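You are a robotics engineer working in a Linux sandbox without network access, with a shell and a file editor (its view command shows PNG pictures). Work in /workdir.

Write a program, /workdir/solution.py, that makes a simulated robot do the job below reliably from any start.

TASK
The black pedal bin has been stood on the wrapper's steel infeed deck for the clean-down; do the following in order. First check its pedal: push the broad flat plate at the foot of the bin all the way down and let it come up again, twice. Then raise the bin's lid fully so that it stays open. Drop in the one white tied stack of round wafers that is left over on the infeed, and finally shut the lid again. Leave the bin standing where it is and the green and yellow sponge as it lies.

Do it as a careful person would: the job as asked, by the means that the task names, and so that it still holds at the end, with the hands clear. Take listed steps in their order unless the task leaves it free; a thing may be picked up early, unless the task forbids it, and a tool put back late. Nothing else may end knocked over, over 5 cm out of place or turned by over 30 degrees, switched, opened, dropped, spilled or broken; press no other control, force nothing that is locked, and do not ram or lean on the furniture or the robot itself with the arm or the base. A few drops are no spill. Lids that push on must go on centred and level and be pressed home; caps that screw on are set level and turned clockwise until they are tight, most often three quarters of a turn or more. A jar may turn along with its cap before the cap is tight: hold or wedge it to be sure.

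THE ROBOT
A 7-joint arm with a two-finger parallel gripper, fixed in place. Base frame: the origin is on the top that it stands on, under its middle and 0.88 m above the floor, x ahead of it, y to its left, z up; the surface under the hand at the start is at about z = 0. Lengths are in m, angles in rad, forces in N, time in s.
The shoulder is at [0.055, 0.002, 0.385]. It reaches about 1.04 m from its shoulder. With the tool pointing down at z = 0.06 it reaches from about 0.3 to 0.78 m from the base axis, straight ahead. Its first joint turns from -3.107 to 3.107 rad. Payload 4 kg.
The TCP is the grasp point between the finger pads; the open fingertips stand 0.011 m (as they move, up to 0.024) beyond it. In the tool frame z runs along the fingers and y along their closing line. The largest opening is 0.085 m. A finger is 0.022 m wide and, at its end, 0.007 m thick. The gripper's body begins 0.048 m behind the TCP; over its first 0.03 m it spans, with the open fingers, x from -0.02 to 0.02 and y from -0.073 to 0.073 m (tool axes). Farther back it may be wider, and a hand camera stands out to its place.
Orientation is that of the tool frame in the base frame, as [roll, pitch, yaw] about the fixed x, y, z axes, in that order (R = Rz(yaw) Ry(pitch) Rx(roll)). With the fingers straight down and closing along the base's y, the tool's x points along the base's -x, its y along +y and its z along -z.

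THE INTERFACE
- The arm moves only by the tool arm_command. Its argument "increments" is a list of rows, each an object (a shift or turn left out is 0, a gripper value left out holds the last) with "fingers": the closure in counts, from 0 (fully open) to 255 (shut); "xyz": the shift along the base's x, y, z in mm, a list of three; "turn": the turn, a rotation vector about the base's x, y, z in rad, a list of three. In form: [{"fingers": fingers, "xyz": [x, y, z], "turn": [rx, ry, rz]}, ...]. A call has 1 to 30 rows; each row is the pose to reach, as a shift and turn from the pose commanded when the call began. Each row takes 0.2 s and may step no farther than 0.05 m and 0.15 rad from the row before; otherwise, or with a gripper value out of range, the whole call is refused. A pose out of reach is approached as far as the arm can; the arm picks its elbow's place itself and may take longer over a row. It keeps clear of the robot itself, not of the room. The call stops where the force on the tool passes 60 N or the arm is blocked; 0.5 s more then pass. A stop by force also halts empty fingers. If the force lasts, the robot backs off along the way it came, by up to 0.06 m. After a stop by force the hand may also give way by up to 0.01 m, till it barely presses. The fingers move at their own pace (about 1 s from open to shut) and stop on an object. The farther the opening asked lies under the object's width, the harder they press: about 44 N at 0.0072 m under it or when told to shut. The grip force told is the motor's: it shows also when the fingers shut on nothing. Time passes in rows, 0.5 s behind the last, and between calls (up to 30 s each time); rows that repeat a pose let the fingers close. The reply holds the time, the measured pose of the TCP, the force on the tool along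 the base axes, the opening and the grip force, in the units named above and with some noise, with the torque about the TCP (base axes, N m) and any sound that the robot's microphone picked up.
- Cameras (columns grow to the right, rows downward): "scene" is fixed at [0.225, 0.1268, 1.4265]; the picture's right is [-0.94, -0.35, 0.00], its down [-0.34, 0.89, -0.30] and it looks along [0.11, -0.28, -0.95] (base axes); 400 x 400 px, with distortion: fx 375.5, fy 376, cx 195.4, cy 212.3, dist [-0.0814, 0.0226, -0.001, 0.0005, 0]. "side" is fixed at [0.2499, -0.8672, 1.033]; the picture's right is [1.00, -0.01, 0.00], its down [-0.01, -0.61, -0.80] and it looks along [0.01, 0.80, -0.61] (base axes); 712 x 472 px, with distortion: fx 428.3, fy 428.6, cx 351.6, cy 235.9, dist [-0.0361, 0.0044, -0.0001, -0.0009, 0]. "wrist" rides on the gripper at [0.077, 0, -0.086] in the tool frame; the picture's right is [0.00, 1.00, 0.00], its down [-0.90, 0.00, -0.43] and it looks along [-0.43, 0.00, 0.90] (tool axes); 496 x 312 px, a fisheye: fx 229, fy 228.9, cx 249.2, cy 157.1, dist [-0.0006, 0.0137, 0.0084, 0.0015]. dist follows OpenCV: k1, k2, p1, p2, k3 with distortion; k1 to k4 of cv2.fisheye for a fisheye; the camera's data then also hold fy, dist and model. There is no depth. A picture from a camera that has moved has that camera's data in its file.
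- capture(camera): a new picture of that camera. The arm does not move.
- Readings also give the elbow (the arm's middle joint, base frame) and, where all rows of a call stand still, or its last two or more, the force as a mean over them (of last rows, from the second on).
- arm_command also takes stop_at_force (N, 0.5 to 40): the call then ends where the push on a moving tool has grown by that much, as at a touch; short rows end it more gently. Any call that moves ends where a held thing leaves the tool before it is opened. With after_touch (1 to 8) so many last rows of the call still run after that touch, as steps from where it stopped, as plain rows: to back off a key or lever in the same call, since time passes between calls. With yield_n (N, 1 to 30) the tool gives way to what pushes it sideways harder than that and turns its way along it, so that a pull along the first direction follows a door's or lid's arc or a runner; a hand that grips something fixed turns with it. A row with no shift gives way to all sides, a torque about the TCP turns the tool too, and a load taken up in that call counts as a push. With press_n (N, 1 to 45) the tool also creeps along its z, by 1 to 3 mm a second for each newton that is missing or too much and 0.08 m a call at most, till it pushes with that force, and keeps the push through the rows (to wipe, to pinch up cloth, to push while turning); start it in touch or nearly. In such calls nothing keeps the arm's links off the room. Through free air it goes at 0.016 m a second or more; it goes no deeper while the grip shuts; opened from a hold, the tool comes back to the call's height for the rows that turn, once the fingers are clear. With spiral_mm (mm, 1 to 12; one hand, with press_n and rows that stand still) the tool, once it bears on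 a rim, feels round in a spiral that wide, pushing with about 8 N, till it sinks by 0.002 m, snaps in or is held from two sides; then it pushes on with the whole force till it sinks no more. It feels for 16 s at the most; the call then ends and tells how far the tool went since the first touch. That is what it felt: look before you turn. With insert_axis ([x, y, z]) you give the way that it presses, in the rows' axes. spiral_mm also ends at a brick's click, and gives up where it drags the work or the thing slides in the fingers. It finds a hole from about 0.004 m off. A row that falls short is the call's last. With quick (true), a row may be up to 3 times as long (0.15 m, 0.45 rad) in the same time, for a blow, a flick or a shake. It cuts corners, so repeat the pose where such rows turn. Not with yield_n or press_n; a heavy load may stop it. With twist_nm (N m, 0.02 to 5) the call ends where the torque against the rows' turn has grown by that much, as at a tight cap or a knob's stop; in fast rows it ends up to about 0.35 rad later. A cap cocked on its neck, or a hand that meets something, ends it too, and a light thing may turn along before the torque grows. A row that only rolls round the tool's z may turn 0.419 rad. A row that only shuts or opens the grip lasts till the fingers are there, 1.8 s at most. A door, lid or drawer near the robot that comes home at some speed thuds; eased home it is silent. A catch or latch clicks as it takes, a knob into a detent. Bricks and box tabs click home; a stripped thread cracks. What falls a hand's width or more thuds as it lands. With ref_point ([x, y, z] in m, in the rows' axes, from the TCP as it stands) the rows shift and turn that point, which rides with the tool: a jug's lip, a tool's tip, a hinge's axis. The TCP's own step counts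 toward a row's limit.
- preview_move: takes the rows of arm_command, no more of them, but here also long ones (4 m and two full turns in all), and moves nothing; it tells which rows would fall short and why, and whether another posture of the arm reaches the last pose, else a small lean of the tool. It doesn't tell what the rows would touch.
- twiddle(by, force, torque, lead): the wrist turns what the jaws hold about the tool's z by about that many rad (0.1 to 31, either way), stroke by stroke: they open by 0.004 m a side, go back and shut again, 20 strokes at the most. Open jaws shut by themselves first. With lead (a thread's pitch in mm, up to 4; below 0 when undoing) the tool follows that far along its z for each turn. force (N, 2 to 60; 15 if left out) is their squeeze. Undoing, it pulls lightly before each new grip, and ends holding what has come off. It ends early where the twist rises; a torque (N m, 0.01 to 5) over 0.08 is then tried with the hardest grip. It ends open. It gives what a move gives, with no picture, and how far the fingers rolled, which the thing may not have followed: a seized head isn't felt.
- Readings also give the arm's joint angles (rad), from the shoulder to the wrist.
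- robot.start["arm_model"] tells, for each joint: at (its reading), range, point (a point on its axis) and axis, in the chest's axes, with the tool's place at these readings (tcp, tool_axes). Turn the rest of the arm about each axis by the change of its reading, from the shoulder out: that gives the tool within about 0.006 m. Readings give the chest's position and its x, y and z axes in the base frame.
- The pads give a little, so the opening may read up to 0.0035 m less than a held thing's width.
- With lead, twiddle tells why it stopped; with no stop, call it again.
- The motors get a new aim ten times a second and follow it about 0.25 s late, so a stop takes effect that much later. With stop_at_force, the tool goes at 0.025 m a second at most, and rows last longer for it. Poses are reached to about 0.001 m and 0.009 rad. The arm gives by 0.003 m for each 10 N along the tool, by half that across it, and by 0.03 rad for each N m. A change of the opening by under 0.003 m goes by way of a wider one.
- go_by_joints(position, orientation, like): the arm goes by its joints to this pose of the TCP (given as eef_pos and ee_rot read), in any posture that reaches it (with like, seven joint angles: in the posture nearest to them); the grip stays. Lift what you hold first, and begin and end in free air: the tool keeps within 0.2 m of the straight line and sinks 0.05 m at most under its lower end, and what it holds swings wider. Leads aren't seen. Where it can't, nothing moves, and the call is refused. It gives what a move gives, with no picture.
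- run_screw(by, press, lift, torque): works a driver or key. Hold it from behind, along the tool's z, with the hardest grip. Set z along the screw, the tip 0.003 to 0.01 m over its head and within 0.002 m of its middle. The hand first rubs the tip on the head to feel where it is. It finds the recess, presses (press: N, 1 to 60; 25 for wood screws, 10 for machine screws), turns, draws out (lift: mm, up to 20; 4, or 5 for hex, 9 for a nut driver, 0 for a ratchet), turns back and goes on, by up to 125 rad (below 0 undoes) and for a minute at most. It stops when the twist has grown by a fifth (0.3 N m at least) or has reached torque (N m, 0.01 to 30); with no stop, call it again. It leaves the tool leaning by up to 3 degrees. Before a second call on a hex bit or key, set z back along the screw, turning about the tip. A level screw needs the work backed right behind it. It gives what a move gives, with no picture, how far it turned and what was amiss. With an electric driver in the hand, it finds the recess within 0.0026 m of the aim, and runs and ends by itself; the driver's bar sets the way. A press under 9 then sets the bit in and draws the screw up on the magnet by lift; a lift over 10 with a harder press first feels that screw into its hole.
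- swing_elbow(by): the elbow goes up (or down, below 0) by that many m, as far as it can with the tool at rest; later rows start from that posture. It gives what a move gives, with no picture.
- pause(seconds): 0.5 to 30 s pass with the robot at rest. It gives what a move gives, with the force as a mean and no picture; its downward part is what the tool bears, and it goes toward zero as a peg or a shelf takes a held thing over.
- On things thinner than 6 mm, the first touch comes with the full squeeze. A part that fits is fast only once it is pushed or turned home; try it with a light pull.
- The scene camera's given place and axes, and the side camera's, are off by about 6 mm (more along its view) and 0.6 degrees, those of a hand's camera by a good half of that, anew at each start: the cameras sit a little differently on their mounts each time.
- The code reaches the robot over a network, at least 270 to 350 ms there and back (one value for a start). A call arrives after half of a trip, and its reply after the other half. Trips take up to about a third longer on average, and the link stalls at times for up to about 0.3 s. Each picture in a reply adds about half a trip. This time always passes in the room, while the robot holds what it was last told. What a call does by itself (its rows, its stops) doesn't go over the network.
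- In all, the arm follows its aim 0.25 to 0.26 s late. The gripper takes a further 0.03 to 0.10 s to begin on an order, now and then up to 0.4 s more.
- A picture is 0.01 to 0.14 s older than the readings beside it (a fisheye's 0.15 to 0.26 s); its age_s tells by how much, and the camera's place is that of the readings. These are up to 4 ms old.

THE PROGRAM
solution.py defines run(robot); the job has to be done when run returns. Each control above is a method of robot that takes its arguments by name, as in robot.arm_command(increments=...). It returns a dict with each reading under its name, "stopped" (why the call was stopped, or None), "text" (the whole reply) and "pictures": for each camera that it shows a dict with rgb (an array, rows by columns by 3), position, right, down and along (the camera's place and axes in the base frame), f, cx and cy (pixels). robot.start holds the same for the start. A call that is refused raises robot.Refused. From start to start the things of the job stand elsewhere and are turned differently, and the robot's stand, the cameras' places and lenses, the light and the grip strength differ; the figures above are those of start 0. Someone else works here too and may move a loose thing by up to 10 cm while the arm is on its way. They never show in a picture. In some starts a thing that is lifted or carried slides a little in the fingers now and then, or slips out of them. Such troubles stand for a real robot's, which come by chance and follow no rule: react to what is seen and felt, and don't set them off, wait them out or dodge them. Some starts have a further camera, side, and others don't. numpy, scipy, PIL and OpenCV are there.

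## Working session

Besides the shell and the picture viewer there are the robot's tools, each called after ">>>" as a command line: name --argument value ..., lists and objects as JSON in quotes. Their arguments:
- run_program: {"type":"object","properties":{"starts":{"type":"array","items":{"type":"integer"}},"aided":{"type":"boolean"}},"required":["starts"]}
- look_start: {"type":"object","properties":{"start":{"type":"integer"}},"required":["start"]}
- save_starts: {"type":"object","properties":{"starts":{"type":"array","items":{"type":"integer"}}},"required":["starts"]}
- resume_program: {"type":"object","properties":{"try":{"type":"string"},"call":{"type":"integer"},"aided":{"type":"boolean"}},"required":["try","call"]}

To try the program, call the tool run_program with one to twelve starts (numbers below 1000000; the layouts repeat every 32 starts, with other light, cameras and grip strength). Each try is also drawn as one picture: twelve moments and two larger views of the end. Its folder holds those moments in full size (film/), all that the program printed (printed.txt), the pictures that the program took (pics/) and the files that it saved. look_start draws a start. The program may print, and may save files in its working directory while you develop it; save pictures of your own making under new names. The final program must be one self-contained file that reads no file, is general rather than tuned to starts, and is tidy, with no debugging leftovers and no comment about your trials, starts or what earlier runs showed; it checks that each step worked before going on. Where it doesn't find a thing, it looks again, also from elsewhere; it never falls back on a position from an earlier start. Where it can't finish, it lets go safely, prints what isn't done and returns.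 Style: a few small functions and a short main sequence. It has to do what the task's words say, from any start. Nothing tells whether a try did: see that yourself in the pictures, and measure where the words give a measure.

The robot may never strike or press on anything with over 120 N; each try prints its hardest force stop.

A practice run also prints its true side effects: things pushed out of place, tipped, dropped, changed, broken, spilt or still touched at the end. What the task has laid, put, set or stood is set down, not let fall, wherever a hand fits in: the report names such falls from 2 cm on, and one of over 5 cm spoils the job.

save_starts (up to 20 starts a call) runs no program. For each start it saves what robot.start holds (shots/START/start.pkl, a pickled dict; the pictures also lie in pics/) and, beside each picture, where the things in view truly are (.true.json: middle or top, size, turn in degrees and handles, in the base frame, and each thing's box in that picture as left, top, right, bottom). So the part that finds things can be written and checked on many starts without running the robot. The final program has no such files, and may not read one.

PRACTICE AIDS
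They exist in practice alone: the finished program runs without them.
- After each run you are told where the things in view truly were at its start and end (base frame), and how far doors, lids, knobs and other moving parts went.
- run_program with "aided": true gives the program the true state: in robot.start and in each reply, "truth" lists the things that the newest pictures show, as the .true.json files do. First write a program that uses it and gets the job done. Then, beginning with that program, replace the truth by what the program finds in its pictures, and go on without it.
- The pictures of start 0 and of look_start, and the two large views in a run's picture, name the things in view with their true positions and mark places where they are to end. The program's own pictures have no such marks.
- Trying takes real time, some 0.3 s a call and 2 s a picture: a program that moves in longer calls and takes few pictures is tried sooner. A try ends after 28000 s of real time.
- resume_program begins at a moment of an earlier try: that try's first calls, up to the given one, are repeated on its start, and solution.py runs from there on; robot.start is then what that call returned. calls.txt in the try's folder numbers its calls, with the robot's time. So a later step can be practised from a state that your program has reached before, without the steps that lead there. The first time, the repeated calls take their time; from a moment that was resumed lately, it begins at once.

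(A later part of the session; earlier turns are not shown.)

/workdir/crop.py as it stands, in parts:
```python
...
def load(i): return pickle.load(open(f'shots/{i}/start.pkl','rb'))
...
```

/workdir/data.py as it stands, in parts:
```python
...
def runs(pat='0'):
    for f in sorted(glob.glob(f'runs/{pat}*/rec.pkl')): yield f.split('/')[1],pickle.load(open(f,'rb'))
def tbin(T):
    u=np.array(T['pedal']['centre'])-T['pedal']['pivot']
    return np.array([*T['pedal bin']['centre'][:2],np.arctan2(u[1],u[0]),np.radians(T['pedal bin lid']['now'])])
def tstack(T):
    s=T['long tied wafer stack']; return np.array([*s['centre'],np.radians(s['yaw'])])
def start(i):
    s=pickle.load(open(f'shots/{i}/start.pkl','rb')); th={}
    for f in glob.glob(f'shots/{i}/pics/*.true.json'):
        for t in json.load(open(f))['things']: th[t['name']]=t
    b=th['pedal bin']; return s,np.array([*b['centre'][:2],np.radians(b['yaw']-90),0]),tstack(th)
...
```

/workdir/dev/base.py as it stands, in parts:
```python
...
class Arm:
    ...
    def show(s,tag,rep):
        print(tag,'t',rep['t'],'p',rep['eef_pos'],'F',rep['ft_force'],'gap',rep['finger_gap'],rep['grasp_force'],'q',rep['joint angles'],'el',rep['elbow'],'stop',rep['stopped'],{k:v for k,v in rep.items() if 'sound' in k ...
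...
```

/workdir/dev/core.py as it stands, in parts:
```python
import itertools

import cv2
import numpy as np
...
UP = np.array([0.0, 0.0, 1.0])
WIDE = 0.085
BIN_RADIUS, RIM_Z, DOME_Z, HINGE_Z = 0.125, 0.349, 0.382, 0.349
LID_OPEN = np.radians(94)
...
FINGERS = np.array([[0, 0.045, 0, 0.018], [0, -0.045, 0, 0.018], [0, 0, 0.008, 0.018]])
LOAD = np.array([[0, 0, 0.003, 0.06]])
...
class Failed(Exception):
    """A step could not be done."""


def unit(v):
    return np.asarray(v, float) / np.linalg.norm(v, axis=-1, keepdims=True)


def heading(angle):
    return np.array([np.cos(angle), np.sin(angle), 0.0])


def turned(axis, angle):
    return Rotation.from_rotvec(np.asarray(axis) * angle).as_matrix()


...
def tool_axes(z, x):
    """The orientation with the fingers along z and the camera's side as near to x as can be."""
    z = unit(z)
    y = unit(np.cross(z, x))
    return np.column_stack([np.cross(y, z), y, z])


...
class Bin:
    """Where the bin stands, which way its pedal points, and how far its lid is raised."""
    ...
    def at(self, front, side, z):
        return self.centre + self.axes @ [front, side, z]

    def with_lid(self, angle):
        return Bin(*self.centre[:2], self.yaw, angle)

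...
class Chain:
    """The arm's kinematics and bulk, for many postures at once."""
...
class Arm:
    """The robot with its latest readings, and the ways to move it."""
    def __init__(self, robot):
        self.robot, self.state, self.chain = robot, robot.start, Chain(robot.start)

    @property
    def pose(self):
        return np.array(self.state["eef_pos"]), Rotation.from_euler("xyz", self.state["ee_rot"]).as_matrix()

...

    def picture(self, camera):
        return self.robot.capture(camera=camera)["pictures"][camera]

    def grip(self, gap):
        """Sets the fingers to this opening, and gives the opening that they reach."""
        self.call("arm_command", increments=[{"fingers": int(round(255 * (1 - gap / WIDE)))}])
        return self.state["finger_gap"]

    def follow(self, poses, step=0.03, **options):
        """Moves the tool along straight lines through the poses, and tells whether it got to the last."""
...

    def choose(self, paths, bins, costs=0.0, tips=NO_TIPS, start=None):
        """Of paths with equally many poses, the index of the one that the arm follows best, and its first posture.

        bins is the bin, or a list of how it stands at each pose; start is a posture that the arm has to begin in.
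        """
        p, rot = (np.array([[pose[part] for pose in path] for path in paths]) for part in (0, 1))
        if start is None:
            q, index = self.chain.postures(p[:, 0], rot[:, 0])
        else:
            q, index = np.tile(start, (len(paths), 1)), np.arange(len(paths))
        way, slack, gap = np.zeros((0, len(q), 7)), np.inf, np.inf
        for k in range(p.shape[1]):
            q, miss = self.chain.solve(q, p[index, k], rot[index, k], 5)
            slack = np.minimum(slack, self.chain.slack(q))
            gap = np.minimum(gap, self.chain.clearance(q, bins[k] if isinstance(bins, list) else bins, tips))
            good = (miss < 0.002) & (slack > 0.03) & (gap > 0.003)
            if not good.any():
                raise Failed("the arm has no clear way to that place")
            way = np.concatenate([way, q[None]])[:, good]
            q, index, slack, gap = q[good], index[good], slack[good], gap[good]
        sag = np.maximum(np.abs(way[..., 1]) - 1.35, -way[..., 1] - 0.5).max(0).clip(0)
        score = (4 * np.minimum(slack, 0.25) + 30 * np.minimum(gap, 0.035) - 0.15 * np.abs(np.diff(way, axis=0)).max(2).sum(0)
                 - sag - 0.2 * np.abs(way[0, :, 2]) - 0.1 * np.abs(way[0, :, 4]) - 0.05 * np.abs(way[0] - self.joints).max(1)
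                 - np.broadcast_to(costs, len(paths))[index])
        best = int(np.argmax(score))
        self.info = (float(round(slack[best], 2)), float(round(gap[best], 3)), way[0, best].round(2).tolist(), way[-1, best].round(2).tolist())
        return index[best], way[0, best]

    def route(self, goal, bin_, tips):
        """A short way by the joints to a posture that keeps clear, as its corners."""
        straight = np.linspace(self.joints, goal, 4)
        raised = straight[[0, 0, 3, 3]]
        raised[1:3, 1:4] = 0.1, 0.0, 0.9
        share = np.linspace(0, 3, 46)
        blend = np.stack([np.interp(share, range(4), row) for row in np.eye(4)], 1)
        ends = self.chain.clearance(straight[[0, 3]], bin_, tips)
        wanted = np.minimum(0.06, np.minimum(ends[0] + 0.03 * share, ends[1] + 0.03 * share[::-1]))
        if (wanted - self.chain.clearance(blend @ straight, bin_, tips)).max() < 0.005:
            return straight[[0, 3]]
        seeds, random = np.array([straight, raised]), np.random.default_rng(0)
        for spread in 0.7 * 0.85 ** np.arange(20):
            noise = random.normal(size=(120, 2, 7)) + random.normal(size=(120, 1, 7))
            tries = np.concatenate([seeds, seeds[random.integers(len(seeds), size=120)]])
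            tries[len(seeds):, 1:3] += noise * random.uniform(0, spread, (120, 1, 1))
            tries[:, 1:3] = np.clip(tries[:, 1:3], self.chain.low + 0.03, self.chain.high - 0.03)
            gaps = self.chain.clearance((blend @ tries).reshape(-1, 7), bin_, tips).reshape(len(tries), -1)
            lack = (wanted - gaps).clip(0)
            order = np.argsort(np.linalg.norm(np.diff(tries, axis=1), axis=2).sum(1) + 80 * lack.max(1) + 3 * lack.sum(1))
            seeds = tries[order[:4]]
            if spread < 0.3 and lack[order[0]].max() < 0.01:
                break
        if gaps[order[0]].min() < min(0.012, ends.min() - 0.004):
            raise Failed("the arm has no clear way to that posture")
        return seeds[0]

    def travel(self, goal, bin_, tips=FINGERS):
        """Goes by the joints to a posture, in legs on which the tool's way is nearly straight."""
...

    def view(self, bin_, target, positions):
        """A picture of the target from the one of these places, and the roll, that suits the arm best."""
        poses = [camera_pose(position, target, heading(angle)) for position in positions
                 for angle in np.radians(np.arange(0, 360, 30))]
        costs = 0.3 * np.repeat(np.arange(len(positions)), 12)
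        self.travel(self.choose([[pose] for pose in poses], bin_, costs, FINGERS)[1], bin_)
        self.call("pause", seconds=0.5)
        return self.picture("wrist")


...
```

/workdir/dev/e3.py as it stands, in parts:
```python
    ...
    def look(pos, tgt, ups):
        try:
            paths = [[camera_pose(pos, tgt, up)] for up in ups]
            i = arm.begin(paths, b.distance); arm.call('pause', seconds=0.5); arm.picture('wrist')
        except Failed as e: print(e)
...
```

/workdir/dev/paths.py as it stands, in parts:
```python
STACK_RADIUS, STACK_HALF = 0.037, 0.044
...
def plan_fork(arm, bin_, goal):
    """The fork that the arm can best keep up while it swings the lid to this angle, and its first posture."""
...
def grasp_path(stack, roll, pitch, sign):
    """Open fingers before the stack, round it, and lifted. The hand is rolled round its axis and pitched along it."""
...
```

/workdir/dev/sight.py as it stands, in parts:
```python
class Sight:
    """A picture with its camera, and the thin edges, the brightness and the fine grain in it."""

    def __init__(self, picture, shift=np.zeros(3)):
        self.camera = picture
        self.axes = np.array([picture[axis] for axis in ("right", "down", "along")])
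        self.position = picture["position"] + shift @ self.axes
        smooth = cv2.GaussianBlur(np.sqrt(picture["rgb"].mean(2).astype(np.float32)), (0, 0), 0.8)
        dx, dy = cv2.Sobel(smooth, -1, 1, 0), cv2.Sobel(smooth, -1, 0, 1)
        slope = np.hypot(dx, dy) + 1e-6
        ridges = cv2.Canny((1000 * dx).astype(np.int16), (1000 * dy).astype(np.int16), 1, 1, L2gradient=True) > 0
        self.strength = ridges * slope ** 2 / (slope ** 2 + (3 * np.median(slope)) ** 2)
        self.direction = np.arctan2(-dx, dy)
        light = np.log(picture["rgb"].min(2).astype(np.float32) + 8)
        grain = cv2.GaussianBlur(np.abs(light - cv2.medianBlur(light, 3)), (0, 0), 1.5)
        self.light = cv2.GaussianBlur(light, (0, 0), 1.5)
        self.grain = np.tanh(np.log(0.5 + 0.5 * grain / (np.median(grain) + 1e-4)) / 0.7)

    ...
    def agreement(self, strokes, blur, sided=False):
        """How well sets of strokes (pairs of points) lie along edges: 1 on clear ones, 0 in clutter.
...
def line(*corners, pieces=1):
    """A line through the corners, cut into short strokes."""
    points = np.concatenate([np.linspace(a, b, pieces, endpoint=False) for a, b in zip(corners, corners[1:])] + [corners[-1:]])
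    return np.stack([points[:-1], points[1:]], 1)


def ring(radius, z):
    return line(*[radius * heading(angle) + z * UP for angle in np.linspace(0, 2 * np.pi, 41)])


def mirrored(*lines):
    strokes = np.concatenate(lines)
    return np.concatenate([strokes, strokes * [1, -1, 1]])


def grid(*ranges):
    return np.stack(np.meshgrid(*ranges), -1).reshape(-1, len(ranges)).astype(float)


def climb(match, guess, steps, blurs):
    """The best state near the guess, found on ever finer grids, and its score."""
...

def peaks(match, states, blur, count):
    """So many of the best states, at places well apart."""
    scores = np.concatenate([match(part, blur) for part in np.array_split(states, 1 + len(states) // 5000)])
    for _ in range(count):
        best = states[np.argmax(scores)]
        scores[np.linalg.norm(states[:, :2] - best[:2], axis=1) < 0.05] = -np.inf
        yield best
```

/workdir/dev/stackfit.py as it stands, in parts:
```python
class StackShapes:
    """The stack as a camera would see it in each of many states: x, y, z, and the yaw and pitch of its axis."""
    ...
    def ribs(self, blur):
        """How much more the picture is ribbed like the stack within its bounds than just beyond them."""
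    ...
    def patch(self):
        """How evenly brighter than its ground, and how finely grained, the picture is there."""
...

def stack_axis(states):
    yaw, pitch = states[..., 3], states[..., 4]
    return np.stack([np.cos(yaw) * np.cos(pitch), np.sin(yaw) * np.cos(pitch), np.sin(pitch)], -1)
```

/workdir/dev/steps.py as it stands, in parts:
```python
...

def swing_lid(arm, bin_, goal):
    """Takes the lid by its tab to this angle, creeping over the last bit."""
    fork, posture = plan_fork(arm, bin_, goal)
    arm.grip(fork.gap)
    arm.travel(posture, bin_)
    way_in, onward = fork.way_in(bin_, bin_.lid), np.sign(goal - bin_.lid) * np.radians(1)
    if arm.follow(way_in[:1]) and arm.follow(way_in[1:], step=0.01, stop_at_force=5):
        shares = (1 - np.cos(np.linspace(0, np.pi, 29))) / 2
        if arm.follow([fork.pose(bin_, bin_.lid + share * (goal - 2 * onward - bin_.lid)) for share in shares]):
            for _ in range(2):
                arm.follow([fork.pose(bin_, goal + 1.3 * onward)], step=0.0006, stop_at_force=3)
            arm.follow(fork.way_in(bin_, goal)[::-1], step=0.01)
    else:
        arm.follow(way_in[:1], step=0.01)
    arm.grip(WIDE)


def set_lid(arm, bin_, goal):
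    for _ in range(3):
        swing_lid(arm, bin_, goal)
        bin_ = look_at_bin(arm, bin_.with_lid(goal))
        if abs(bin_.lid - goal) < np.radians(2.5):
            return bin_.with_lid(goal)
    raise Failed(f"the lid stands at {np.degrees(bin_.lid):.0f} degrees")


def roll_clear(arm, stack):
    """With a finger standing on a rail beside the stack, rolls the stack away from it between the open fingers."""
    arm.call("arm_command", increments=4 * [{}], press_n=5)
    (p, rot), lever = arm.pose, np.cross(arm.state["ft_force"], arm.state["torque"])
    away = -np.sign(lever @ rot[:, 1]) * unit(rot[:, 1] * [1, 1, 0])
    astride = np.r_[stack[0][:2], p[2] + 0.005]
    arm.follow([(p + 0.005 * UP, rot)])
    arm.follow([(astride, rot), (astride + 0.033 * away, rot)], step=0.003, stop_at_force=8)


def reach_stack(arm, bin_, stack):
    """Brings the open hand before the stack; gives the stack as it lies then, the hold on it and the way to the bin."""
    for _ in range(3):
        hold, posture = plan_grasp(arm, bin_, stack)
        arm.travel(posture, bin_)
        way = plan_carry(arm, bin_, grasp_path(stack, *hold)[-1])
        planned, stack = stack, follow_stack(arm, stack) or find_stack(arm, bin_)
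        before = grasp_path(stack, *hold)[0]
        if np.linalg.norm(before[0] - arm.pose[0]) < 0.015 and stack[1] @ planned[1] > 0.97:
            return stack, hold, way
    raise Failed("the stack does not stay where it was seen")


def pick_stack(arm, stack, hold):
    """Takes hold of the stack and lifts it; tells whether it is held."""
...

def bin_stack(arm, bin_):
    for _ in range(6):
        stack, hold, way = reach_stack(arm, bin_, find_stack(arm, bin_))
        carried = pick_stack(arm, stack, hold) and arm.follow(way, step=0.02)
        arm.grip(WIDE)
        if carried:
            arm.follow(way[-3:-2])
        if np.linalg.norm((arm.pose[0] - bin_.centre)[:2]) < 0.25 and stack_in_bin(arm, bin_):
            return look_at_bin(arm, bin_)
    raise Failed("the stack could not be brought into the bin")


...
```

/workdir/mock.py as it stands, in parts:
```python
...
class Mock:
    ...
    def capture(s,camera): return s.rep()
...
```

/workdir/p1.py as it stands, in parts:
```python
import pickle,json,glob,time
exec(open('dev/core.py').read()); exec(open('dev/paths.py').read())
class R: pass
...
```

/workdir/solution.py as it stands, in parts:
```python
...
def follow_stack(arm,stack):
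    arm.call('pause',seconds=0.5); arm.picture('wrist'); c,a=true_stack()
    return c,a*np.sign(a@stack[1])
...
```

```bash
cd /workdir && cp -r dev dev_aided && python3 - <<'EOF'
import re
s=open('dev/core.py').read()
s=s.replace("import itertools\n","import itertools\nfrom contextlib import suppress\n")
s=s.replace("BIN_RADIUS, RIM_Z, DOME_Z, HINGE_Z = 0.125, 0.349, 0.382, 0.349","BIN_RADIUS, RIM_Z = 0.125, 0.349").replace("HINGE_Z","RIM_Z")
s=s.replace('''    """A step could not be done."""
''','''    """A step could not be done."""


class Unreachable(Failed):
    """The arm has no clear way to a place."""
''')
s=s.replace('raise Failed("the arm has no clear way to that place")','raise Unreachable("the arm has no clear way to that place")')
s=s.replace('raise Failed("the arm has no clear way to that posture")','raise Unreachable("the arm has no clear way to that posture")')
s=s.replace('''        self.robot, self.state, self.chain = robot, robot.start, Chain(robot.start)
''','''        self.robot, self.state, self.chain = robot, robot.start, Chain(robot.start)
        pictures = robot.start["pictures"]
        self.mount = camera_mount(Sight(pictures["wrist"]), self.pose)
        self.first_sights = {camera: Sight(pictures[camera]) for camera in pictures if camera != "wrist"}
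''')
s=s.replace('''    def picture(self, camera):
        return self.robot.capture(camera=camera)["pictures"][camera]
''','''    def look(self):
        """A picture from the hand, once it is at rest."""
        self.call("pause", seconds=0.5)
        p, rot = self.pose
        return Sight(self.picture("wrist"), p + rot @ self.mount)

    def overviews(self):
        return [Sight(self.picture(camera)) for camera in self.first_sights]

    def picture(self, camera):
        return self.robot.capture(camera=camera)["pictures"][camera]
''')
s=s.replace('''    def choose(self''','''    def back_out(self, poses, step):
        """Goes back to the first of these poses from a stop somewhere along them."""
        nearest = np.argmin([np.linalg.norm(p - self.pose[0]) for p, _ in poses])
        self.follow(poses[nearest::-1], step)

    def choose(self''')
s=re.sub(r"        self.info = .*\n","",s)
s=s[:s.index("    def view(self")]+'''    def view(self, bin_, target, positions):
        """A picture of the target, clear of the fingers, from the one of these places that suits the arm best."""
        rots = [(position, tool_axes(target - position, heading(roll)) @ turned([0, 1, 0], 0.3))
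                for position in positions for roll in np.radians(np.arange(0, 360, 30))]
        paths = [[(position - rot @ self.mount, rot)] for position, rot in rots]
        self.travel(self.choose(paths, bin_, 0.3 * (np.arange(len(paths)) // 12), FINGERS)[1], bin_)
        return self.look()
'''
open('dev/core.py','w').write(s)
s=open('dev/paths.py').read()
s=re.sub(r"    index = arm.choose\(paths, bin_, costs, LOAD, arm.joints\)\[0\]\n.*\n    return paths\[index\]","    return paths[arm.choose(paths, bin_, costs, LOAD, arm.joints)[0]]",s)
open('dev/paths.py','w').write(s)
s=open('dev/sight.py').read()
s=s.replace("shift=np.zeros(3)","position=None").replace('picture["position"] + shift @ self.axes','np.array(picture["position"]) if position is None else position')
s=s[:s.index('def peaks(')]+'''def scan(match, states, blur):
    return np.concatenate([match(part, blur) for part in np.array_split(states, 1 + len(states) // 4000)])


def search(match, guess, spans, steps, blurs):
    """The best state within these spans of the guess, and its score."""
    states = guess + grid(*[np.arange(-round(span / step), round(span / step) + 1) * step if span else [0]
                            for span, step in zip(spans, steps)])
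    return climb(match, states[np.argmax(scan(match, states, blurs[0]))], np.array(steps) / 2, blurs)


def peaks(scores, places, apart, count):
    """So many of the best places, each this far at least from the others."""
    for _ in range(count):
        best = places[np.argmax(scores)]
        scores = np.where(np.linalg.norm(places - best, axis=1) < apart, -np.inf, scores)
        yield best


def camera_mount(sight, pose):
    """Where the hand's camera truly sits in the tool frame, judged by where it shows the open gripper's edges."""
    p, rot = pose
    edges = mirrored(line((11, 43.8, 10), (11, 43.8, -23), pieces=8), line((11, 49.3, 2), (11, 49.3, -23), pieces=4),
                     line((10, 42.5, 11), (-10, 42.5, 11), (-10, 42.5, -24), pieces=4),
                     line((17, 0, -53.5), (17, 7, -51.4), (17, 13, -51.4), pieces=3),
                     line((17, 31, -45.5), (17, 22, -55.8), pieces=6), line((17, 67.5, -44), (17, 66.3, -56), pieces=4)) / 1000

    def match(mounts, blur):
        return sight.agreement(sight.position + (edges - mounts[:, None, None]) @ rot.T, blur)

    return search(match, (sight.position - p) @ rot, 3 * [0.016], 3 * [0.002], (2, 1.5, 1, 1, 1))[0]
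'''
open('dev/sight.py','w').write(s)
EOF
cat > dev/binfit.py <<'EOF'


# The bin's edges in its own frame: toward the pedal, sideways and up.
RIM = ring(0.1245, 0.356)
TAB = mirrored(line((0.124, 0.038, 0.354), (0.142, 0.035, 0.354), pieces=4), line((0.144, 0.03, 0.354), (0.144, 0, 0.354), pieces=5))
PEDAL = mirrored(line((0.135, 0.047, 0.044), (0.169, 0.047, 0.044), pieces=4), line((0.175, 0.04, 0.044), (0.175, 0, 0.044), pieces=5))
FRONT = np.concatenate([TAB, PEDAL])

# What shows of it with the lid shut and open: the edges, whether they swing, their weight, and their least score.
SHUT_PARTS = [(RIM, False, 0.5, 0.35), (FRONT, False, 0.5, 0.23), (TAB, False, 0.0, 0.1)]
OPEN_PARTS = [(ring(0.1235, 0.348), True, 0.4, 0.4), (ring(0.115, 0.347), False, 0.4, 0.3), (TAB, True, 0.2, -1)]


def bin_match(sight, edges, swings=False):
    """How well these edges of the bin fit the picture, as a function of its states: x, y, yaw and the lid's angle."""
    def match(states, blur):
        hinge = np.array([-BIN_RADIUS, 0, RIM_Z])
        swung = (edges - hinge) @ turned([0, 1, 0], swings * states[:, 3:])[:, None] + hinge
        return sight.agreement(swung @ turned(UP, -states[:, 2:3])[:, None] + states[:, None, None, :3] * [1, 1, 0], blur)
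    return match


def see_bin(sight, guess):
    """The bin, open or shut, if the picture shows it near the guess."""
    for parts, lid in ((OPEN_PARTS, LID_OPEN), (SHUT_PARTS, 0.0)):
        matches = [(bin_match(sight, edges, swings), weight, least) for edges, swings, weight, least in parts]
        state, _ = search(lambda states, blur: sum(weight * match(states, blur) for match, weight, _ in matches),
                          np.r_[guess.centre[:2], guess.yaw, lid], (0.11, 0.11, 0.1, 0), (0.008, 0.008, 0.1, 0.06 * bool(lid)),
                          (4, 2.5, 1.5, 1, 1, 1))
        if all(match(state[None], 1)[0] > least for match, _, least in matches):
            return Bin(*state)
    return None


def view_bin(arm, bin_, attempt=0):
    """A picture of the shut bin from over its pedal or of the open one aslant; later attempts are from other places."""
    if bin_.lid:
        side = -np.sign(bin_.side @ bin_.centre) * (1 - 0.5 * attempt)
        target, places = (-0.09, 0, 0.44), [(0.12, 0.16 * side, 0.62), (0.15, 0.16 * side, 0.58), (0.15, 0.1 * side, 0.62), (0.15, 0, 0.58)]
    else:
        side = 0.025 * attempt * (-1) ** (attempt // 2)
        target, places = (0.06, 0, 0.35), [(0.19, side, 0.6), (0.18, side, 0.55)]
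    return arm.view(bin_.with_lid(LID_OPEN) if attempt else bin_, bin_.at(*target), [bin_.at(*place) for place in places])


def look_at_bin(arm, bin_):
    """Measures the bin anew, and again from a place that suits it better if it is not as expected."""
    for attempt in range(5):
        seen = None
        with suppress(Unreachable):
            seen = see_bin(view_bin(arm, bin_, attempt), bin_)
        if seen and bool(seen.lid) == bool(bin_.lid) and np.linalg.norm(seen.centre - bin_.centre) < 0.03:
            return seen
        bin_ = seen or bin_.with_lid(0.0 if bin_.lid else LID_OPEN)
    raise Failed("the bin could not be made out")


def find_front(arm, sights, rim):
    """The bin with this rim, once its tab and pedal are seen from close by."""
    yaws = np.radians(np.arange(0, 360, 3))
    signs = 0
    for sight in sights:
        own_rim, _ = search(bin_match(sight, RIM), rim, (0.024, 0.024, 0, 0), (0.006, 0.006, 0, 0), (2, 1.5, 1))
        signs += bin_match(sight, FRONT)(own_rim + grid([0], [0], yaws, [0]), 1.3)
    for x, y in peaks(signs, np.column_stack([np.cos(yaws), np.sin(yaws)]), 0.35, 4):
        guess = Bin(*rim[:2], np.arctan2(y, x))
        with suppress(Unreachable):
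            seen = see_bin(view_bin(arm, guess), guess)
            if seen:
                return seen
    return None


def find_bin(arm):
    """Looks for the lid's round rim in the fixed cameras, and goes to see it from above."""
    places = grid(*2 * [np.arange(-0.95, 0.95, 0.012)], [0], [0])
    places = places[np.abs(np.linalg.norm(places, axis=1) - 0.6) < 0.35]
    sights = list(arm.first_sights.values())
    for _ in range(2):
        for place in peaks(sum(scan(bin_match(sight, RIM), places, 2.5) for sight in sights), places, 0.12, 2):
            guess = Bin(*place)
            with suppress(Unreachable):
                top = arm.view(guess, guess.at(0, 0, RIM_Z), [guess.centre - back * unit(guess.centre) + 0.66 * UP for back in (0.03, 0.09, 0.15)])
                rim, score = search(bin_match(top, RIM), place, (0.1, 0.1, 0, 0), (0.008, 0.008, 0, 0), (4, 2.5, 1.5, 1, 1))
                bin_ = score > 0.35 and find_front(arm, sights + [top], rim)
                if bin_:
                    return bin_
        sights = arm.overviews() + [arm.look()]
    raise Failed("the bin was not found")
EOF
python3 - <<'EOF'
s=open('/workdir/dev/stackfit.py').read()
s=s[:s.index('def stack_axis(')]+'''def stack_axis(states):
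    yaw, pitch = states[..., 3], states[..., 4]
    return np.stack([np.cos(yaw) * np.cos(pitch), np.sin(yaw) * np.cos(pitch), np.sin(pitch)], -1)


def stack_glimpse(sight):
    """How well the stack fits a picture from afar, as a function of its states."""
    def match(states, blur):
        shapes = StackShapes(sight, states)
        return shapes.edges(blur).mean(1) + shapes.patch()
    return match


def see_stack(sight, place, known=None):
    """The stack's centre and axis, if a close picture shows it near this place. In doubt it lies as it was known to."""
    def match(states, blur):
        shapes = StackShapes(sight, states)
        edges, off_deck = shapes.edges(blur), np.abs(states[:, 2] - STACK_RADIUS).clip(max=0.012)
        return np.maximum(edges, -0.7 * edges).mean(1) + 1.2 * shapes.ribs(blur) + 0.3 * shapes.patch() - 15 * off_deck

    state, score = search(match, np.r_[place[:2], STACK_RADIUS, 0, 0], (0.15, 0.15, 0, 1.4, 0), (0.009, 0.009, 0.016, 0.35, 0),
                          (3.5, 2.5, 2, 1.5, 1.5))
    if known:
        same, same_score = climb(match, np.r_[known[0], np.arctan2(known[1][1], known[1][0]), 0], (0.002, 0.002, 0, 0.03, 0), (2, 1.5))
        if same_score > max(score - 0.3, 0.5):
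            return same[:3], stack_axis(same)
    if score < 1.0 or StackShapes(sight, state[None]).patch()[0] < 0.45:
        return None
    axis = stack_axis(state)
    return state[:3], -axis if known and axis @ known[1] < 0 else axis


def spot_stack(sights, bin_):
    """The likeliest places for the stack on the deck round the bin."""
    steps = np.arange(-0.8, 0.8, 0.014)
    states = grid(bin_.centre[0] + steps, bin_.centre[1] + steps, [STACK_RADIUS], np.radians([0, 45, 90, 135]), [0])
    maps = [scan(stack_glimpse(sight), states, 2.5).reshape(len(steps), -1, 4).max(2) for sight in sights]
    scores = sum((cv2.dilate(scores, np.ones((3, 3))) - 0.9).clip(0) for scores in maps).ravel()
    places = states[::4, :3]
    within = (np.abs(np.linalg.norm(places - bin_.centre, axis=1) - 0.48) < 0.32) & (np.abs(np.linalg.norm(places, axis=1) - 0.63) < 0.42)
    return peaks(scores[within], places[within], 0.14, 2)


def stack_guesses(arm, bin_, last_place):
    """Places to look at: where the stack was last, then what wide looks to each side of the bin suggest."""
    yield from spot_stack(arm.first_sights.values(), bin_) if last_place is None else [last_place]
    for side in (0.75, -0.75):
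        way, sights = turned(UP, side) @ unit(bin_.centre), []
        with suppress(Unreachable):
            sights.append(arm.view(bin_, 0.65 * way, [reach * way + 0.62 * UP for reach in (0.5, 0.4)]))
        yield from spot_stack(sights + arm.overviews(), bin_)


def find_stack(arm, bin_, last_place):
    for guess in stack_guesses(arm, bin_, last_place):
        place = np.r_[guess[:2], STACK_RADIUS]
        with suppress(Unreachable):
            positions = [place - back * unit(place * [1, 1, 0]) + height * UP for height in (0.3, 0.45) for back in (0.03, 0.1, 0.17)]
            stack = see_stack(arm.view(bin_, place, positions), place)
            if stack:
                return stack
    raise Failed("the stack was not found")


def stack_in_bin(arm, bin_):
    """Looks down into the open bin, a second time from another place if the stack does not show."""
    floor = bin_.at(0, 0, 0.025 + STACK_RADIUS)
    for places in ([(0.03, 0, 0.56), (0.06, 0, 0.52)], [(0.05, 0.05, 0.5), (0.05, -0.05, 0.5)]):
        with suppress(Unreachable):
            sight = arm.view(bin_, floor, [bin_.at(*place) for place in places])
            if search(stack_glimpse(sight), np.r_[floor, 0, 0], (0.07, 0.07, 0, 1.4, 0), (0.008, 0.008, 0, 0.35, 0), (2, 1.5))[1] > 1.0:
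                return True
    return False
'''
open('/workdir/dev/stackfit.py','w').write(s)
s=open('/workdir/dev/steps.py').read()
a=s.index('def swing_lid'); b=s.index('def roll_clear')
s=s[:a]+'''def swing_lid(arm, bin_, goal):
    """Takes the lid by its tab to this angle, creeping over the last bit; gives the bin as it should then stand."""
    fork, posture = plan_fork(arm, bin_, goal)
    arm.grip(fork.gap)
    arm.travel(posture, bin_)
    way_in, onward = fork.way_in(bin_, bin_.lid), np.sign(goal - bin_.lid) * np.radians(1)
    shares = (1 - np.cos(np.linspace(0, np.pi, 29))) / 2
    swing = [fork.pose(bin_, bin_.lid + share * (goal - 2 * onward - bin_.lid)) for share in shares]
    if arm.follow(way_in[:1]) and arm.follow(way_in[1:], step=0.01, stop_at_force=5) and arm.follow(swing):
        for _ in range(2):
            arm.follow([fork.pose(bin_, goal + 1.3 * onward)], step=0.0006, stop_at_force=3)
        arm.follow(fork.way_in(bin_, goal)[::-1], step=0.01)
        bin_ = bin_.with_lid(goal)
    else:
        arm.back_out(way_in + swing, step=0.01)
    arm.grip(WIDE)
    return bin_


def set_lid(arm, bin_, goal):
    for _ in range(3):
        bin_ = look_at_bin(arm, swing_lid(arm, bin_, goal))
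        if abs(bin_.lid - goal) < np.radians(2.5):
            return bin_.with_lid(goal)
    raise Failed(f"the lid stands at {np.degrees(bin_.lid):.0f} degrees")


'''+s[b:]
s=s.replace("planned, stack = stack, follow_stack(arm, stack) or find_stack(arm, bin_)","planned, stack = stack, see_stack(arm.look(), stack[0], stack) or find_stack(arm, bin_, stack[0])")
a=s.index('def bin_stack'); b=s.index('def run')
s=s[:a]+'''def carry_stack(arm, way, pick):
    """Lets the stack go in the bin's mouth, or sets it down again where it was picked if the way is blocked."""
    if arm.follow(way, step=0.02):
        arm.grip(WIDE)
        arm.follow(way[-3:-2])
    elif abs(arm.grip(0) - 2 * STACK_RADIUS) < 0.005:
        arm.back_out(way, step=0.02)
        arm.follow([pick[1]], step=0.005, stop_at_force=4)
        arm.grip(WIDE)
        arm.follow([pick[0]])


def bin_stack(arm, bin_):
    place = None
    for _ in range(6):
        stack, hold, way = reach_stack(arm, bin_, find_stack(arm, bin_, place))
        if pick_stack(arm, stack, hold):
            carry_stack(arm, way, grasp_path(stack, *hold))
        arm.grip(WIDE)
        place = arm.pose[0]
        if np.linalg.norm((place - bin_.centre)[:2]) < 0.25 and stack_in_bin(arm, bin_):
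            return look_at_bin(arm, bin_)
    raise Failed("the stack could not be brought into the bin")


'''+s[b:]
open('/workdir/dev/steps.py','w').write(s)
EOF
cat > dev/dbg.py <<'EOF'


import copy, pickle
TRUTH = {}; REC=[]; TAG=['']; LOG=[]; ERR=[]
def log(*a): LOG.append(' '.join(map(str,a)))
def _note(rep):
    for t in rep.get('truth') or []: TRUTH[t['name']] = t
def true_bin():
    u = np.array(TRUTH['pedal']['centre']) - TRUTH['pedal']['pivot']
    return Bin(*TRUTH['pedal bin']['centre'][:2], np.arctan2(u[1], u[0]), np.radians(TRUTH['pedal bin lid']['now']))
def true_stack():
    st=TRUTH['long tied wafer stack']; return np.array(st['centre']),heading(np.radians(st['yaw']))
_call = Arm.call
def call(self, control, **a):
    try: s = _call(self, control, **a)
    except self.robot.Refused as e: log('REFUSED',control,e); raise
    r = self.state
    log(control[:6], 't', r['t'], 'p', r['eef_pos'], 'F', r['ft_force'], r.get('torque') if 'press_n' in a else '', 'gap', r['finger_gap'], r['grasp_force'], 'q', np.round(r['joint angles'], 2).tolist(), (s or '')[:45], r.get('heard') or '', r.get('fell short') or '')
    return s
def pic(self, camera):
    rep = self.robot.capture(camera=camera); _note(rep)
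    log('  pic', len(REC), camera, {n[-5:]: (t.get('now') if 'now' in t else t['centre']) for n, t in TRUTH.items() if 'lid' in n or 'stack' in n})
    REC.append(dict(tag=TAG[0],cam=camera,pic=rep['pictures'][camera],truth=copy.deepcopy(TRUTH),gap=self.state['finger_gap'],pose=self.pose,mount=self.mount))
    return rep['pictures'][camera]
Arm.call, Arm.picture = call, pic
def _show(name,r):
    if isinstance(r,Bin):
        out=[r.centre[:2].round(4),np.degrees([r.yaw,r.lid]).round(1)]
        if name=='see_bin' and 'pedal' in TRUTH:
            t=true_bin(); e=np.r_[1000*(r.centre-t.centre)@t.axes[:,:2],np.degrees([(r.yaw-t.yaw+np.pi)%(2*np.pi)-np.pi,r.lid-t.lid])].round(1); out+=['err',e]; ERR.append(('b',np.abs(e)))
        return out
    if name=='see_stack' and r:
        out=[r[0].round(4),r[1].round(2)]
        if 'long tied wafer stack' in TRUTH:
            c,a=true_stack(); e=np.r_[1000*(r[0]-c)@np.c_[a,np.cross(UP,a),UP],np.degrees(np.arccos(min(1,abs(a@r[1]))))].round(1); out+=['err',e]; ERR.append(('s',np.abs(e)))
        return out
    if name=='plan_fork': return np.degrees(r[0].slants),np.degrees(r[0].leans)
    if name=='plan_grasp': return np.degrees(r[0]).round()
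    if name in('search','climb'): return r[0].round(3),round(r[1],2)
    return r if r is None or isinstance(r,(bool,np.bool_)) else ''
def _wrap(name):
    f=globals()[name]
    def g(*a,**k):
        if name not in('search','climb'): TAG[0]=name; log('==',name)
        try: r=f(*a,**k)
        except Failed as e: log('FAILED',name,e); raise
        if name!='search': log('=>',name,_show(name,r))
        return r
    globals()[name]=g
for _n in 'find_bin find_front look_at_bin see_bin find_stack see_stack stack_in_bin press_pedal swing_lid plan_fork plan_grasp roll_clear pick_stack plan_carry carry_stack climb'.split(): _wrap(_n)
_run=run
def run(robot):
    _note(robot.start)
    try: _run(robot)
    finally:
        pickle.dump(REC,open('rec.pkl','wb')); open('log.txt','w').write('\n'.join(LOG))
        n=lambda s:sum(l=='== '+s for l in LOG)
        print('picks',n('pick_stack'),'rolls',n('roll_clear'),'swings',n('swing_lid'),'presses',n('press_pedal'),'see_bin',n('see_bin'),'see_stack',n('see_stack'),'lost',sum('held thing left' in l for l in LOG),'thuds',sum('thud' in l for l in LOG),'refused',sum('REFUSED' in l for l in LOG),
              *[np.max([e for k,e in ERR if k==w],0) for w in 'bs' if any(k==w for k,e in ERR)])
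EOF
cat > mk.sh <<'EOF'
cd /workdir; cat dev/core.py dev/sight.py dev/paths.py dev/binfit.py dev/stackfit.py dev/steps.py $(for f in "$@"; do echo dev/$f.py; done) > solution.py; python3 -c "exec(open('solution.py').read())"; wc -l solution.py
EOF
sh mk.sh dbg
cat > lib.py <<'EOF'
from data import *
import sys
np.set_printoptions(suppress=True,linewidth=200,precision=2)
for f in 'core sight paths binfit stackfit steps'.split(): exec(open(f'dev/{f}.py').read())
OFF=pickle.load(open('off.pkl','rb')); CAM=np.array([[0,1,0],[-0.903,0,-0.430],[-0.430,0,0.903]])
def sight(r,n):
    if r['cam']!='wrist': return Sight(r['pic'])
    if 'mount' in r: return Sight(r['pic'],r['pose'][0]+r['pose'][1]@r['mount'])
    c=r['pic']; return Sight(c,c['position']+CAM@OFF[int(n.split('start')[1])]@np.array([c['right'],c['down'],c['along']]))
wrap=lambda a,p=2*np.pi:(a+p/2)%p-p/2
EOF
cat > t20.py <<'EOF'
from lib import *
import time
for i in range(0,32,3):
    s,b,t=start(i); t0=time.time()
    m=camera_mount(Sight(s['pictures']['wrist']),(np.array(s['eef_pos']),Rotation.from_euler('xyz',s['ee_rot']).as_matrix()))
    t1=time.time(); g=list(spot_stack([Sight(s['pictures'][c]) for c in ('scene','side')],Bin(*b)))
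    print(i,1000*(m-[0.0769,0,-0.0867]-OFF[i]),[round(1000*np.hypot(*(x-t[:3])[:2])) for x in g],'%.1f %.1f'%(t1-t0,time.time()-t1))
for n,R in list(runs('010'))[:3]:
    for r in R:
        if r['cam']=='wrist' and r['tag']=='look_at_bin':
            t0=time.time(); t=tbin(r['truth']); b=see_bin(sight(r,n),Bin(*t+[0.01,0.01,0.05,0])); print(n,b and (np.r_[b.centre[:2],b.yaw,b.lid]-t)*[1000,1000,57,57],'%.1f'%(time.time()-t0))
        if r['cam']=='wrist' and r['tag'] in('find_stack','follow_stack'):
            t0=time.time(); t=tstack(r['truth']); b=see_stack(sight(r,n),t[:3]+0.02); print(n,b and (b[0]-t[:3])*1000,'%.1f'%(time.time()-t0))
EOF
python3 t20.py
```

```text
918 solution.py
0 [ 0.01 -0.03 -0.02] [41, 506] 0.2 1.5
3 [-0.11 -0.25 -0.27] [15, 407] 0.2 1.5
6 [ 0.15  0.03 -0.05] [18, 355] 0.2 1.6
9 [-0.04 -0.11 -0.01] [27, 358] 0.2 1.3
12 [-0.05 -0.06  0.19] [34, 707] 0.2 1.9
15 [-0.06  0.21 -0.94] [16, 343] 0.2 2.0
18 [ 0.01 -0.08 -0.14] [9, 609] 0.2 2.4
21 [ 0.01  0.1  -0.16] [27, 525] 0.3 2.3
24 [ 0.08  0.32 -0.01] [10, 319] 0.3 2.4
27 [ 0.06  0.28 -0.09] [21, 462] 0.3 2.2
30 [ 0.01 -0.13  0.18] [17, 405] 0.2 2.3
010_start21 [-0.7   2.37 -0.85  0.  ] 0.7
010_start21 [-0.68  2.38 -0.57  0.  ] 0.6
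010_start21 [-0.44  2.    0.69  0.16] 0.4
010_start21 [-0.37  1.59  2.44] 0.7
010_start21 [-0.1   0.93  0.  ] 0.8
010_start21 [-0.44  2.    0.42  0.  ] 0.4
010_start21 [-0.45  2.   -0.84  0.  ] 0.5
010_start22 [ 2.94 -0.13  0.3   0.  ] 0.5
010_start22 [ 2.38 -1.4  -0.27  0.  ] 0.5
010_start22 [ 2.23 -1.25 -0.42  0.  ] 0.6
010_start22 [ 2.38 -1.63 -0.8   0.  ] 0.6
010_start25 [ 4.5  0.5 -0.7  0. ] 0.6
010_start25 [ 3.69 -1.05  0.27  0.  ] 0.6
010_start25 [ 1.39 -2.   -0.43  0.68] 0.4
010_start25 [4.37 0.65 0.  ] 0.6
010_start25 [2.   2.   0.73] 0.6
010_start25 [ 1.25 -2.   -0.53  0.74] 0.4
010_start25 [ 4.27  2.61 -0.26  0.  ] 0.6
```

>>> run_program --starts '[32,33,34,35,39,54,57,58]' --aided true

```text
start 32: the program ran to its end; ended at 279 s after 101 calls; force stops 0; side effects: none; picture: runs/011_start32/film.png
truly, at the start (base frame, m): pedal middle [0.194, -0.302, 0.039], turned to -0.0 degrees (shut 0.0, open 6.0); pedal bin lid middle [0.327, -0.235, 0.363], turned to -0.0 degrees (shut 0.0, open 94.0); long tied wafer stack middle [0.689, 0.188, 0.037], turned -5.0 degrees; pedal bin middle [0.328, -0.235, 0.173], turned -63.0 degrees
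truly, at the end (base frame, m): pedal middle [0.194, -0.302, 0.039], turned to -0.0 degrees (shut 0.0, open 6.0); pedal bin lid middle [0.327, -0.235, 0.363], turned to -0.0 degrees (shut 0.0, open 94.0); long tied wafer stack middle [0.313, -0.23, 0.062], turned -45.0 degrees; pedal bin middle [0.328, -0.235, 0.173], turned -63.0 degrees
truly, parts that move: pedal turns from 0 (shut) to 6 (open) degrees: -0 at the start, -0 to 6.4 on the way, -0 at the end; pedal bin lid turns from 0 (shut) to 94 (open) degrees: -0 at the start, -0 to 94 on the way, -0 at the end; sliding guide rail slides from 0 (shut) to 30 (open) mm: 0 at the start, 0 to 0 on the way, 0 at the end; chain pusher slides from -104 (shut) to 4 (open) mm: -0 at the start, -0 to -0 on the way, -0 at the end
picks 2 rolls 0 swings 2 presses 2 see_bin 5 see_stack 4 lost 1 thuds 3 refused 0 [1.  1.8 0.9 1. ] [3.  0.9 1.  0.4]

start 33: the program ran to its end; ended at 220 s after 82 calls; force stops 0; side effects: none; picture: runs/011_start33/film.png
truly, at the start (base frame, m): pedal middle [0.604, -0.003, 0.039], turned to -0.0 degrees (shut 0.0, open 6.0); pedal bin lid middle [0.605, 0.146, 0.363], turned to -0.0 degrees (shut 0.0, open 94.0); long tied wafer stack middle [0.342, 0.596, 0.037], turned -15.0 degrees; pedal bin middle [0.605, 0.147, 0.173], turned -1.0 degrees
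truly, at the end (base frame, m): pedal middle [0.604, -0.003, 0.039], turned to -0.0 degrees (shut 0.0, open 6.0); pedal bin lid middle [0.605, 0.146, 0.363], turned to -0.0 degrees (shut 0.0, open 94.0); long tied wafer stack middle [0.593, 0.137, 0.062], turned 4.0 degrees; pedal bin middle [0.605, 0.147, 0.173], turned 0.0 degrees
truly, parts that move: pedal turns from 0 (shut) to 6 (open) degrees: -0 at the start, -0 to 6.4 on the way, -0 at the end; pedal bin lid turns from 0 (shut) to 94 (open) degrees: -0 at the start, -0 to 94 on the way, -0 at the end; sliding guide rail slides from 0 (shut) to 30 (open) mm: 0 at the start, 0 to 0 on the way, 0 at the end; chain pusher slides from -104 (shut) to 4 (open) mm: -0 at the start, -0 to -0 on the way, -0 at the end; chain carrier slides from -578 (shut) to 1534 (open) mm: 0 at the start, 0 to 0 on the way, 0 at the end; chain carrier slides from -363 (shut) to 1749 (open) mm: 0 at the start, 0 to 0 on the way, 0 at the end
picks 1 rolls 0 swings 2 presses 2 see_bin 5 see_stack 2 lost 0 thuds 3 refused 0 [2.1 0.9 0.7 0.4] [0.7 1.  1.2 2.3]

start 34: the program ran to its end; ended at 238 s after 80 calls; force stops 0; side effects: none; picture: runs/011_start34/film.png
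truly, at the start (base frame, m): pedal middle [0.41, 0.143, 0.039], turned to -0.0 degrees (shut 0.0, open 6.0); pedal bin lid middle [0.536, 0.064, 0.363], turned to -0.0 degrees (shut 0.0, open 94.0); long tied wafer stack middle [0.721, -0.503, 0.037], turned 16.0 degrees; pedal bin middle [0.537, 0.063, 0.173], turned -122.0 degrees
truly, at the end (base frame, m): pedal middle [0.41, 0.143, 0.039], turned to -0.0 degrees (shut 0.0, open 6.0); pedal bin lid middle [0.536, 0.063, 0.363], turned to -0.0 degrees (shut 0.0, open 94.0); long tied wafer stack middle [0.519, 0.055, 0.062], turned 39.0 degrees; pedal bin middle [0.537, 0.063, 0.173], turned -122.0 degrees
truly, parts that move: pedal turns from 0 (shut) to 6 (open) degrees: -0 at the start, -0 to 6.4 on the way, -0 at the end; pedal bin lid turns from 0 (shut) to 94 (open) degrees: -0 at the start, -0 to 94 on the way, -0 at the end; chain pusher slides from -104 (shut) to 4 (open) mm: -0 at the start, -0 to -0 on the way, -0 at the end; sliding guide rail slides from 0 (shut) to 30 (open) mm: 0 at the start, 0 to 0 on the way, 0 at the end; chain carrier slides from -1008 (shut) to 1104 (open) mm: 0 at the start, 0 to 0 on the way, 0 at the end; chain carrier slides from -793 (shut) to 1320 (open) mm: 0 at the start, 0 to 0 on the way, 0 at the end; chain carrier slides from -1223 (shut) to 890 (open) mm: 0 at the start, 0 to 0 on the way, 0 at the end; chain carrier slides from -578 (shut) to 1534 (open) mm: 0 at the start, 0 to 0 on the way, 0 at the end
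picks 1 rolls 0 swings 2 presses 2 see_bin 5 see_stack 2 lost 0 thuds 3 refused 0 [1.7 2.1 1.1 0.3] [0.  1.1 0.7 0.8]

start 35: the program ran to its end; ended at 235 s after 88 calls; force stops 0; side effects: none; picture: runs/011_start35/film.png
truly, at the start (base frame, m): pedal middle [0.165, 0.463, 0.039], turned to -0.0 degrees (shut 0.0, open 6.0); pedal bin lid middle [0.313, 0.484, 0.363], turned to -0.0 degrees (shut 0.0, open 94.0); long tied wafer stack middle [0.788, 0.175, 0.037], turned 86.0 degrees; pedal bin middle [0.314, 0.484, 0.173], turned -82.0 degrees
truly, at the end (base frame, m): pedal middle [0.165, 0.463, 0.039], turned to -0.0 degrees (shut 0.0, open 6.0); pedal bin lid middle [0.313, 0.484, 0.363], turned to -0.0 degrees (shut 0.0, open 94.0); long tied wafer stack middle [0.296, 0.464, 0.062], turned 71.0 degrees; pedal bin middle [0.314, 0.484, 0.173], turned -82.0 degrees
truly, parts that move: pedal turns from 0 (shut) to 6 (open) degrees: -0 at the start, -0 to 6.4 on the way, -0 at the end; pedal bin lid turns from 0 (shut) to 94 (open) degrees: -0 at the start, -0 to 94 on the way, -0 at the end; sliding guide rail slides from 0 (shut) to 30 (open) mm: 0 at the start, 0 to 0 on the way, 0 at the end; chain pusher slides from -104 (shut) to 4 (open) mm: -0 at the start, -0 to -0 on the way, -0 at the end; chain carrier slides from -793 (shut) to 1320 (open) mm: 0 at the start, 0 to 0 on the way, 0 at the end; chain carrier slides from -1008 (shut) to 1104 (open) mm: 0 at the start, 0 to 0 on the way, 0 at the end; chain carrier slides from -578 (shut) to 1534 (open) mm: 0 at the start, 0 to 0 on the way, 0 at the end
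picks 1 rolls 0 swings 2 presses 2 see_bin 5 see_stack 2 lost 0 thuds 3 refused 0 [1.6 0.5 1.  0.4] [1.1 1.1 0.  1.5]

start 39: the program ran to its end; ended at 252 s after 94 calls; force stops 0; side effects: none; picture: runs/011_start39/film.png
truly, at the start (base frame, m): pedal middle [0.754, -0.046, 0.039], turned to -0.0 degrees (shut 0.0, open 6.0); pedal bin lid middle [0.712, 0.097, 0.363], turned to -0.0 degrees (shut 0.0, open 94.0); long tied wafer stack middle [0.381, 0.584, 0.037], turned -121.0 degrees; pedal bin middle [0.712, 0.098, 0.173], turned 16.0 degrees
truly, at the end (base frame, m): pedal middle [0.755, -0.046, 0.039], turned to -0.0 degrees (shut 0.0, open 6.0); pedal bin lid middle [0.712, 0.097, 0.363], turned to -0.0 degrees (shut 0.0, open 94.0); long tied wafer stack middle [0.715, 0.078, 0.062], turned -135.0 degrees; pedal bin middle [0.712, 0.098, 0.173], turned 16.0 degrees
truly, parts that move: pedal turns from 0 (shut) to 6 (open) degrees: -0 at the start, -0 to 6.4 on the way, -0 at the end; pedal bin lid turns from 0 (shut) to 94 (open) degrees: -0 at the start, -0 to 94 on the way, -0 at the end; sliding guide rail slides from 0 (shut) to 30 (open) mm: 0 at the start, 0 to 0 on the way, 0 at the end; chain pusher slides from -104 (shut) to 4 (open) mm: -0 at the start, -0 to -0 on the way, -0 at the end; chain carrier slides from -1223 (shut) to 890 (open) mm: 0 at the start, 0 to 0 on the way, 0 at the end; chain carrier slides from -793 (shut) to 1320 (open) mm: 0 at the start, 0 to 0 on the way, 0 at the end; chain carrier slides from -578 (shut) to 1534 (open) mm: 0 at the start, 0 to 0 on the way, 0 at the end; chain carrier slides from -460 (shut) to 1653 (open) mm: 0 at the start, 0 to 0 on the way, 0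 at the end
picks 2 rolls 0 swings 2 presses 2 see_bin 5 see_stack 4 lost 1 thuds 4 refused 0 [2.8 1.5 0.7 0.7] [1.8 2.  1.  1.5]

start 54: the program ran to its end; ended at 68 s after 37 calls; force stops 0; side effects: none; picture: runs/011_start54/film.png
truly, at the start (base frame, m): pedal middle [0.499, -0.545, 0.039], turned to -0.0 degrees (shut 0.0, open 6.0); pedal bin lid middle [0.55, -0.405, 0.363], turned to -0.0 degrees (shut 0.0, open 94.0); long tied wafer stack middle [0.707, 0.156, 0.037], turned -80.0 degrees; pedal bin middle [0.551, -0.404, 0.173], turned -20.0 degrees
truly, at the end (base frame, m): pedal middle [0.499, -0.545, 0.039], turned to -0.0 degrees (shut 0.0, open 6.0); pedal bin lid middle [0.55, -0.405, 0.363], turned to -0.0 degrees (shut 0.0, open 94.0); long tied wafer stack middle [0.707, 0.156, 0.037], turned -80.0 degrees; pedal bin middle [0.551, -0.404, 0.173], turned -20.0 degrees
truly, parts that move: pedal turns from 0 (shut) to 6 (open) degrees: -0 at the start, -0 to -0 on the way, -0 at the end; pedal bin lid turns from 0 (shut) to 94 (open) degrees: -0 at the start, -0 to -0 on the way, -0 at the end
Not done: check the pedal twice, raise the lid, drop in the stack, shut the lid (the bin was not found)
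picks 0 rolls 0 swings 0 presses 0 see_bin 5 see_stack 0 lost 0 thuds 0 refused 0

start 57: the program ran to its end; ended at 233 s after 85 calls; force stops 0; side effects: none; picture: runs/011_start57/film.png
truly, at the start (base frame, m): pedal middle [0.544, -0.096, 0.039], turned to -0.0 degrees (shut 0.0, open 6.0); pedal bin lid middle [0.534, 0.053, 0.363], turned to -0.0 degrees (shut 0.0, open 94.0); long tied wafer stack middle [0.331, 0.549, 0.037], turned -24.0 degrees; pedal bin middle [0.534, 0.054, 0.173], turned 4.0 degrees
truly, at the end (base frame, m): pedal middle [0.544, -0.096, 0.039], turned to -0.0 degrees (shut 0.0, open 6.0); pedal bin lid middle [0.534, 0.053, 0.363], turned to -0.0 degrees (shut 0.0, open 94.0); long tied wafer stack middle [0.577, 0.022, 0.062], turned 29.0 degrees; pedal bin middle [0.534, 0.054, 0.173], turned 4.0 degrees
truly, parts that move: pedal turns from 0 (shut) to 6 (open) degrees: -0 at the start, -0 to 6.4 on the way, -0 at the end; pedal bin lid turns from 0 (shut) to 94 (open) degrees: -0 at the start, -0 to 94 on the way, -0 at the end; sliding guide rail slides from 0 (shut) to 30 (open) mm: 0 at the start, 0 to 0 on the way, 0 at the end; chain pusher slides from -104 (shut) to 4 (open) mm: -0 at the start, -0 to -0 on the way, -0 at the end; chain carrier slides from -578 (shut) to 1534 (open) mm: 0 at the start, 0 to 0 on the way, 0 at the end; chain carrier slides from -793 (shut) to 1320 (open) mm: 0 at the start, 0 to 0 on the way, 0 at the end; chain carrier slides from -890 (shut) to 1223 (open) mm: 0 at the start, 0 to 0 on the way, 0 at the end; chain carrier slides from -1008 (shut) to 1104 (open) mm: 0 at the start, 0 to 0 on the way, 0 at the end
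picks 1 rolls 0 swings 2 presses 2 see_bin 5 see_stack 2 lost 0 thuds 3 refused 0 [1.6 1.5 0.5 0. ] [1.4 1.  0.  1.4]

start 58: the program ran to its end; ended at 215 s after 81 calls; force stops 0; side effects: none; picture: runs/011_start58/film.png
truly, at the start (base frame, m): pedal middle [0.647, -0.03, 0.039], turned to -0.0 degrees (shut 0.0, open 6.0); pedal bin lid middle [0.59, 0.108, 0.363], turned to -0.0 degrees (shut 0.0, open 94.0); long tied wafer stack middle [0.311, 0.577, 0.037], turned -19.0 degrees; pedal bin middle [0.59, 0.109, 0.173], turned 22.0 degrees
truly, at the end (base frame, m): pedal middle [0.647, -0.03, 0.039], turned to -0.0 degrees (shut 0.0, open 6.0); pedal bin lid middle [0.59, 0.108, 0.363], turned to -0.0 degrees (shut 0.0, open 94.0); long tied wafer stack middle [0.589, 0.133, 0.062], turned -69.0 degrees; pedal bin middle [0.59, 0.109, 0.173], turned 22.0 degrees
truly, parts that move: pedal turns from 0 (shut) to 6 (open) degrees: -0 at the start, -0 to 6.4 on the way, -0 at the end; pedal bin lid turns from 0 (shut) to 94 (open) degrees: -0 at the start, -0 to 94 on the way, -0 at the end; sliding guide rail slides from 0 (shut) to 30 (open) mm: 0 at the start, 0 to 0 on the way, 0 at the end; chain pusher slides from -104 (shut) to 4 (open) mm: -0 at the start, -0 to -0 on the way, -0 at the end
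picks 1 rolls 0 swings 2 presses 2 see_bin 5 see_stack 2 lost 0 thuds 3 refused 0 [1.2 1.1 0.7 0.3] [0.2 0.4 0.  1.6]
```

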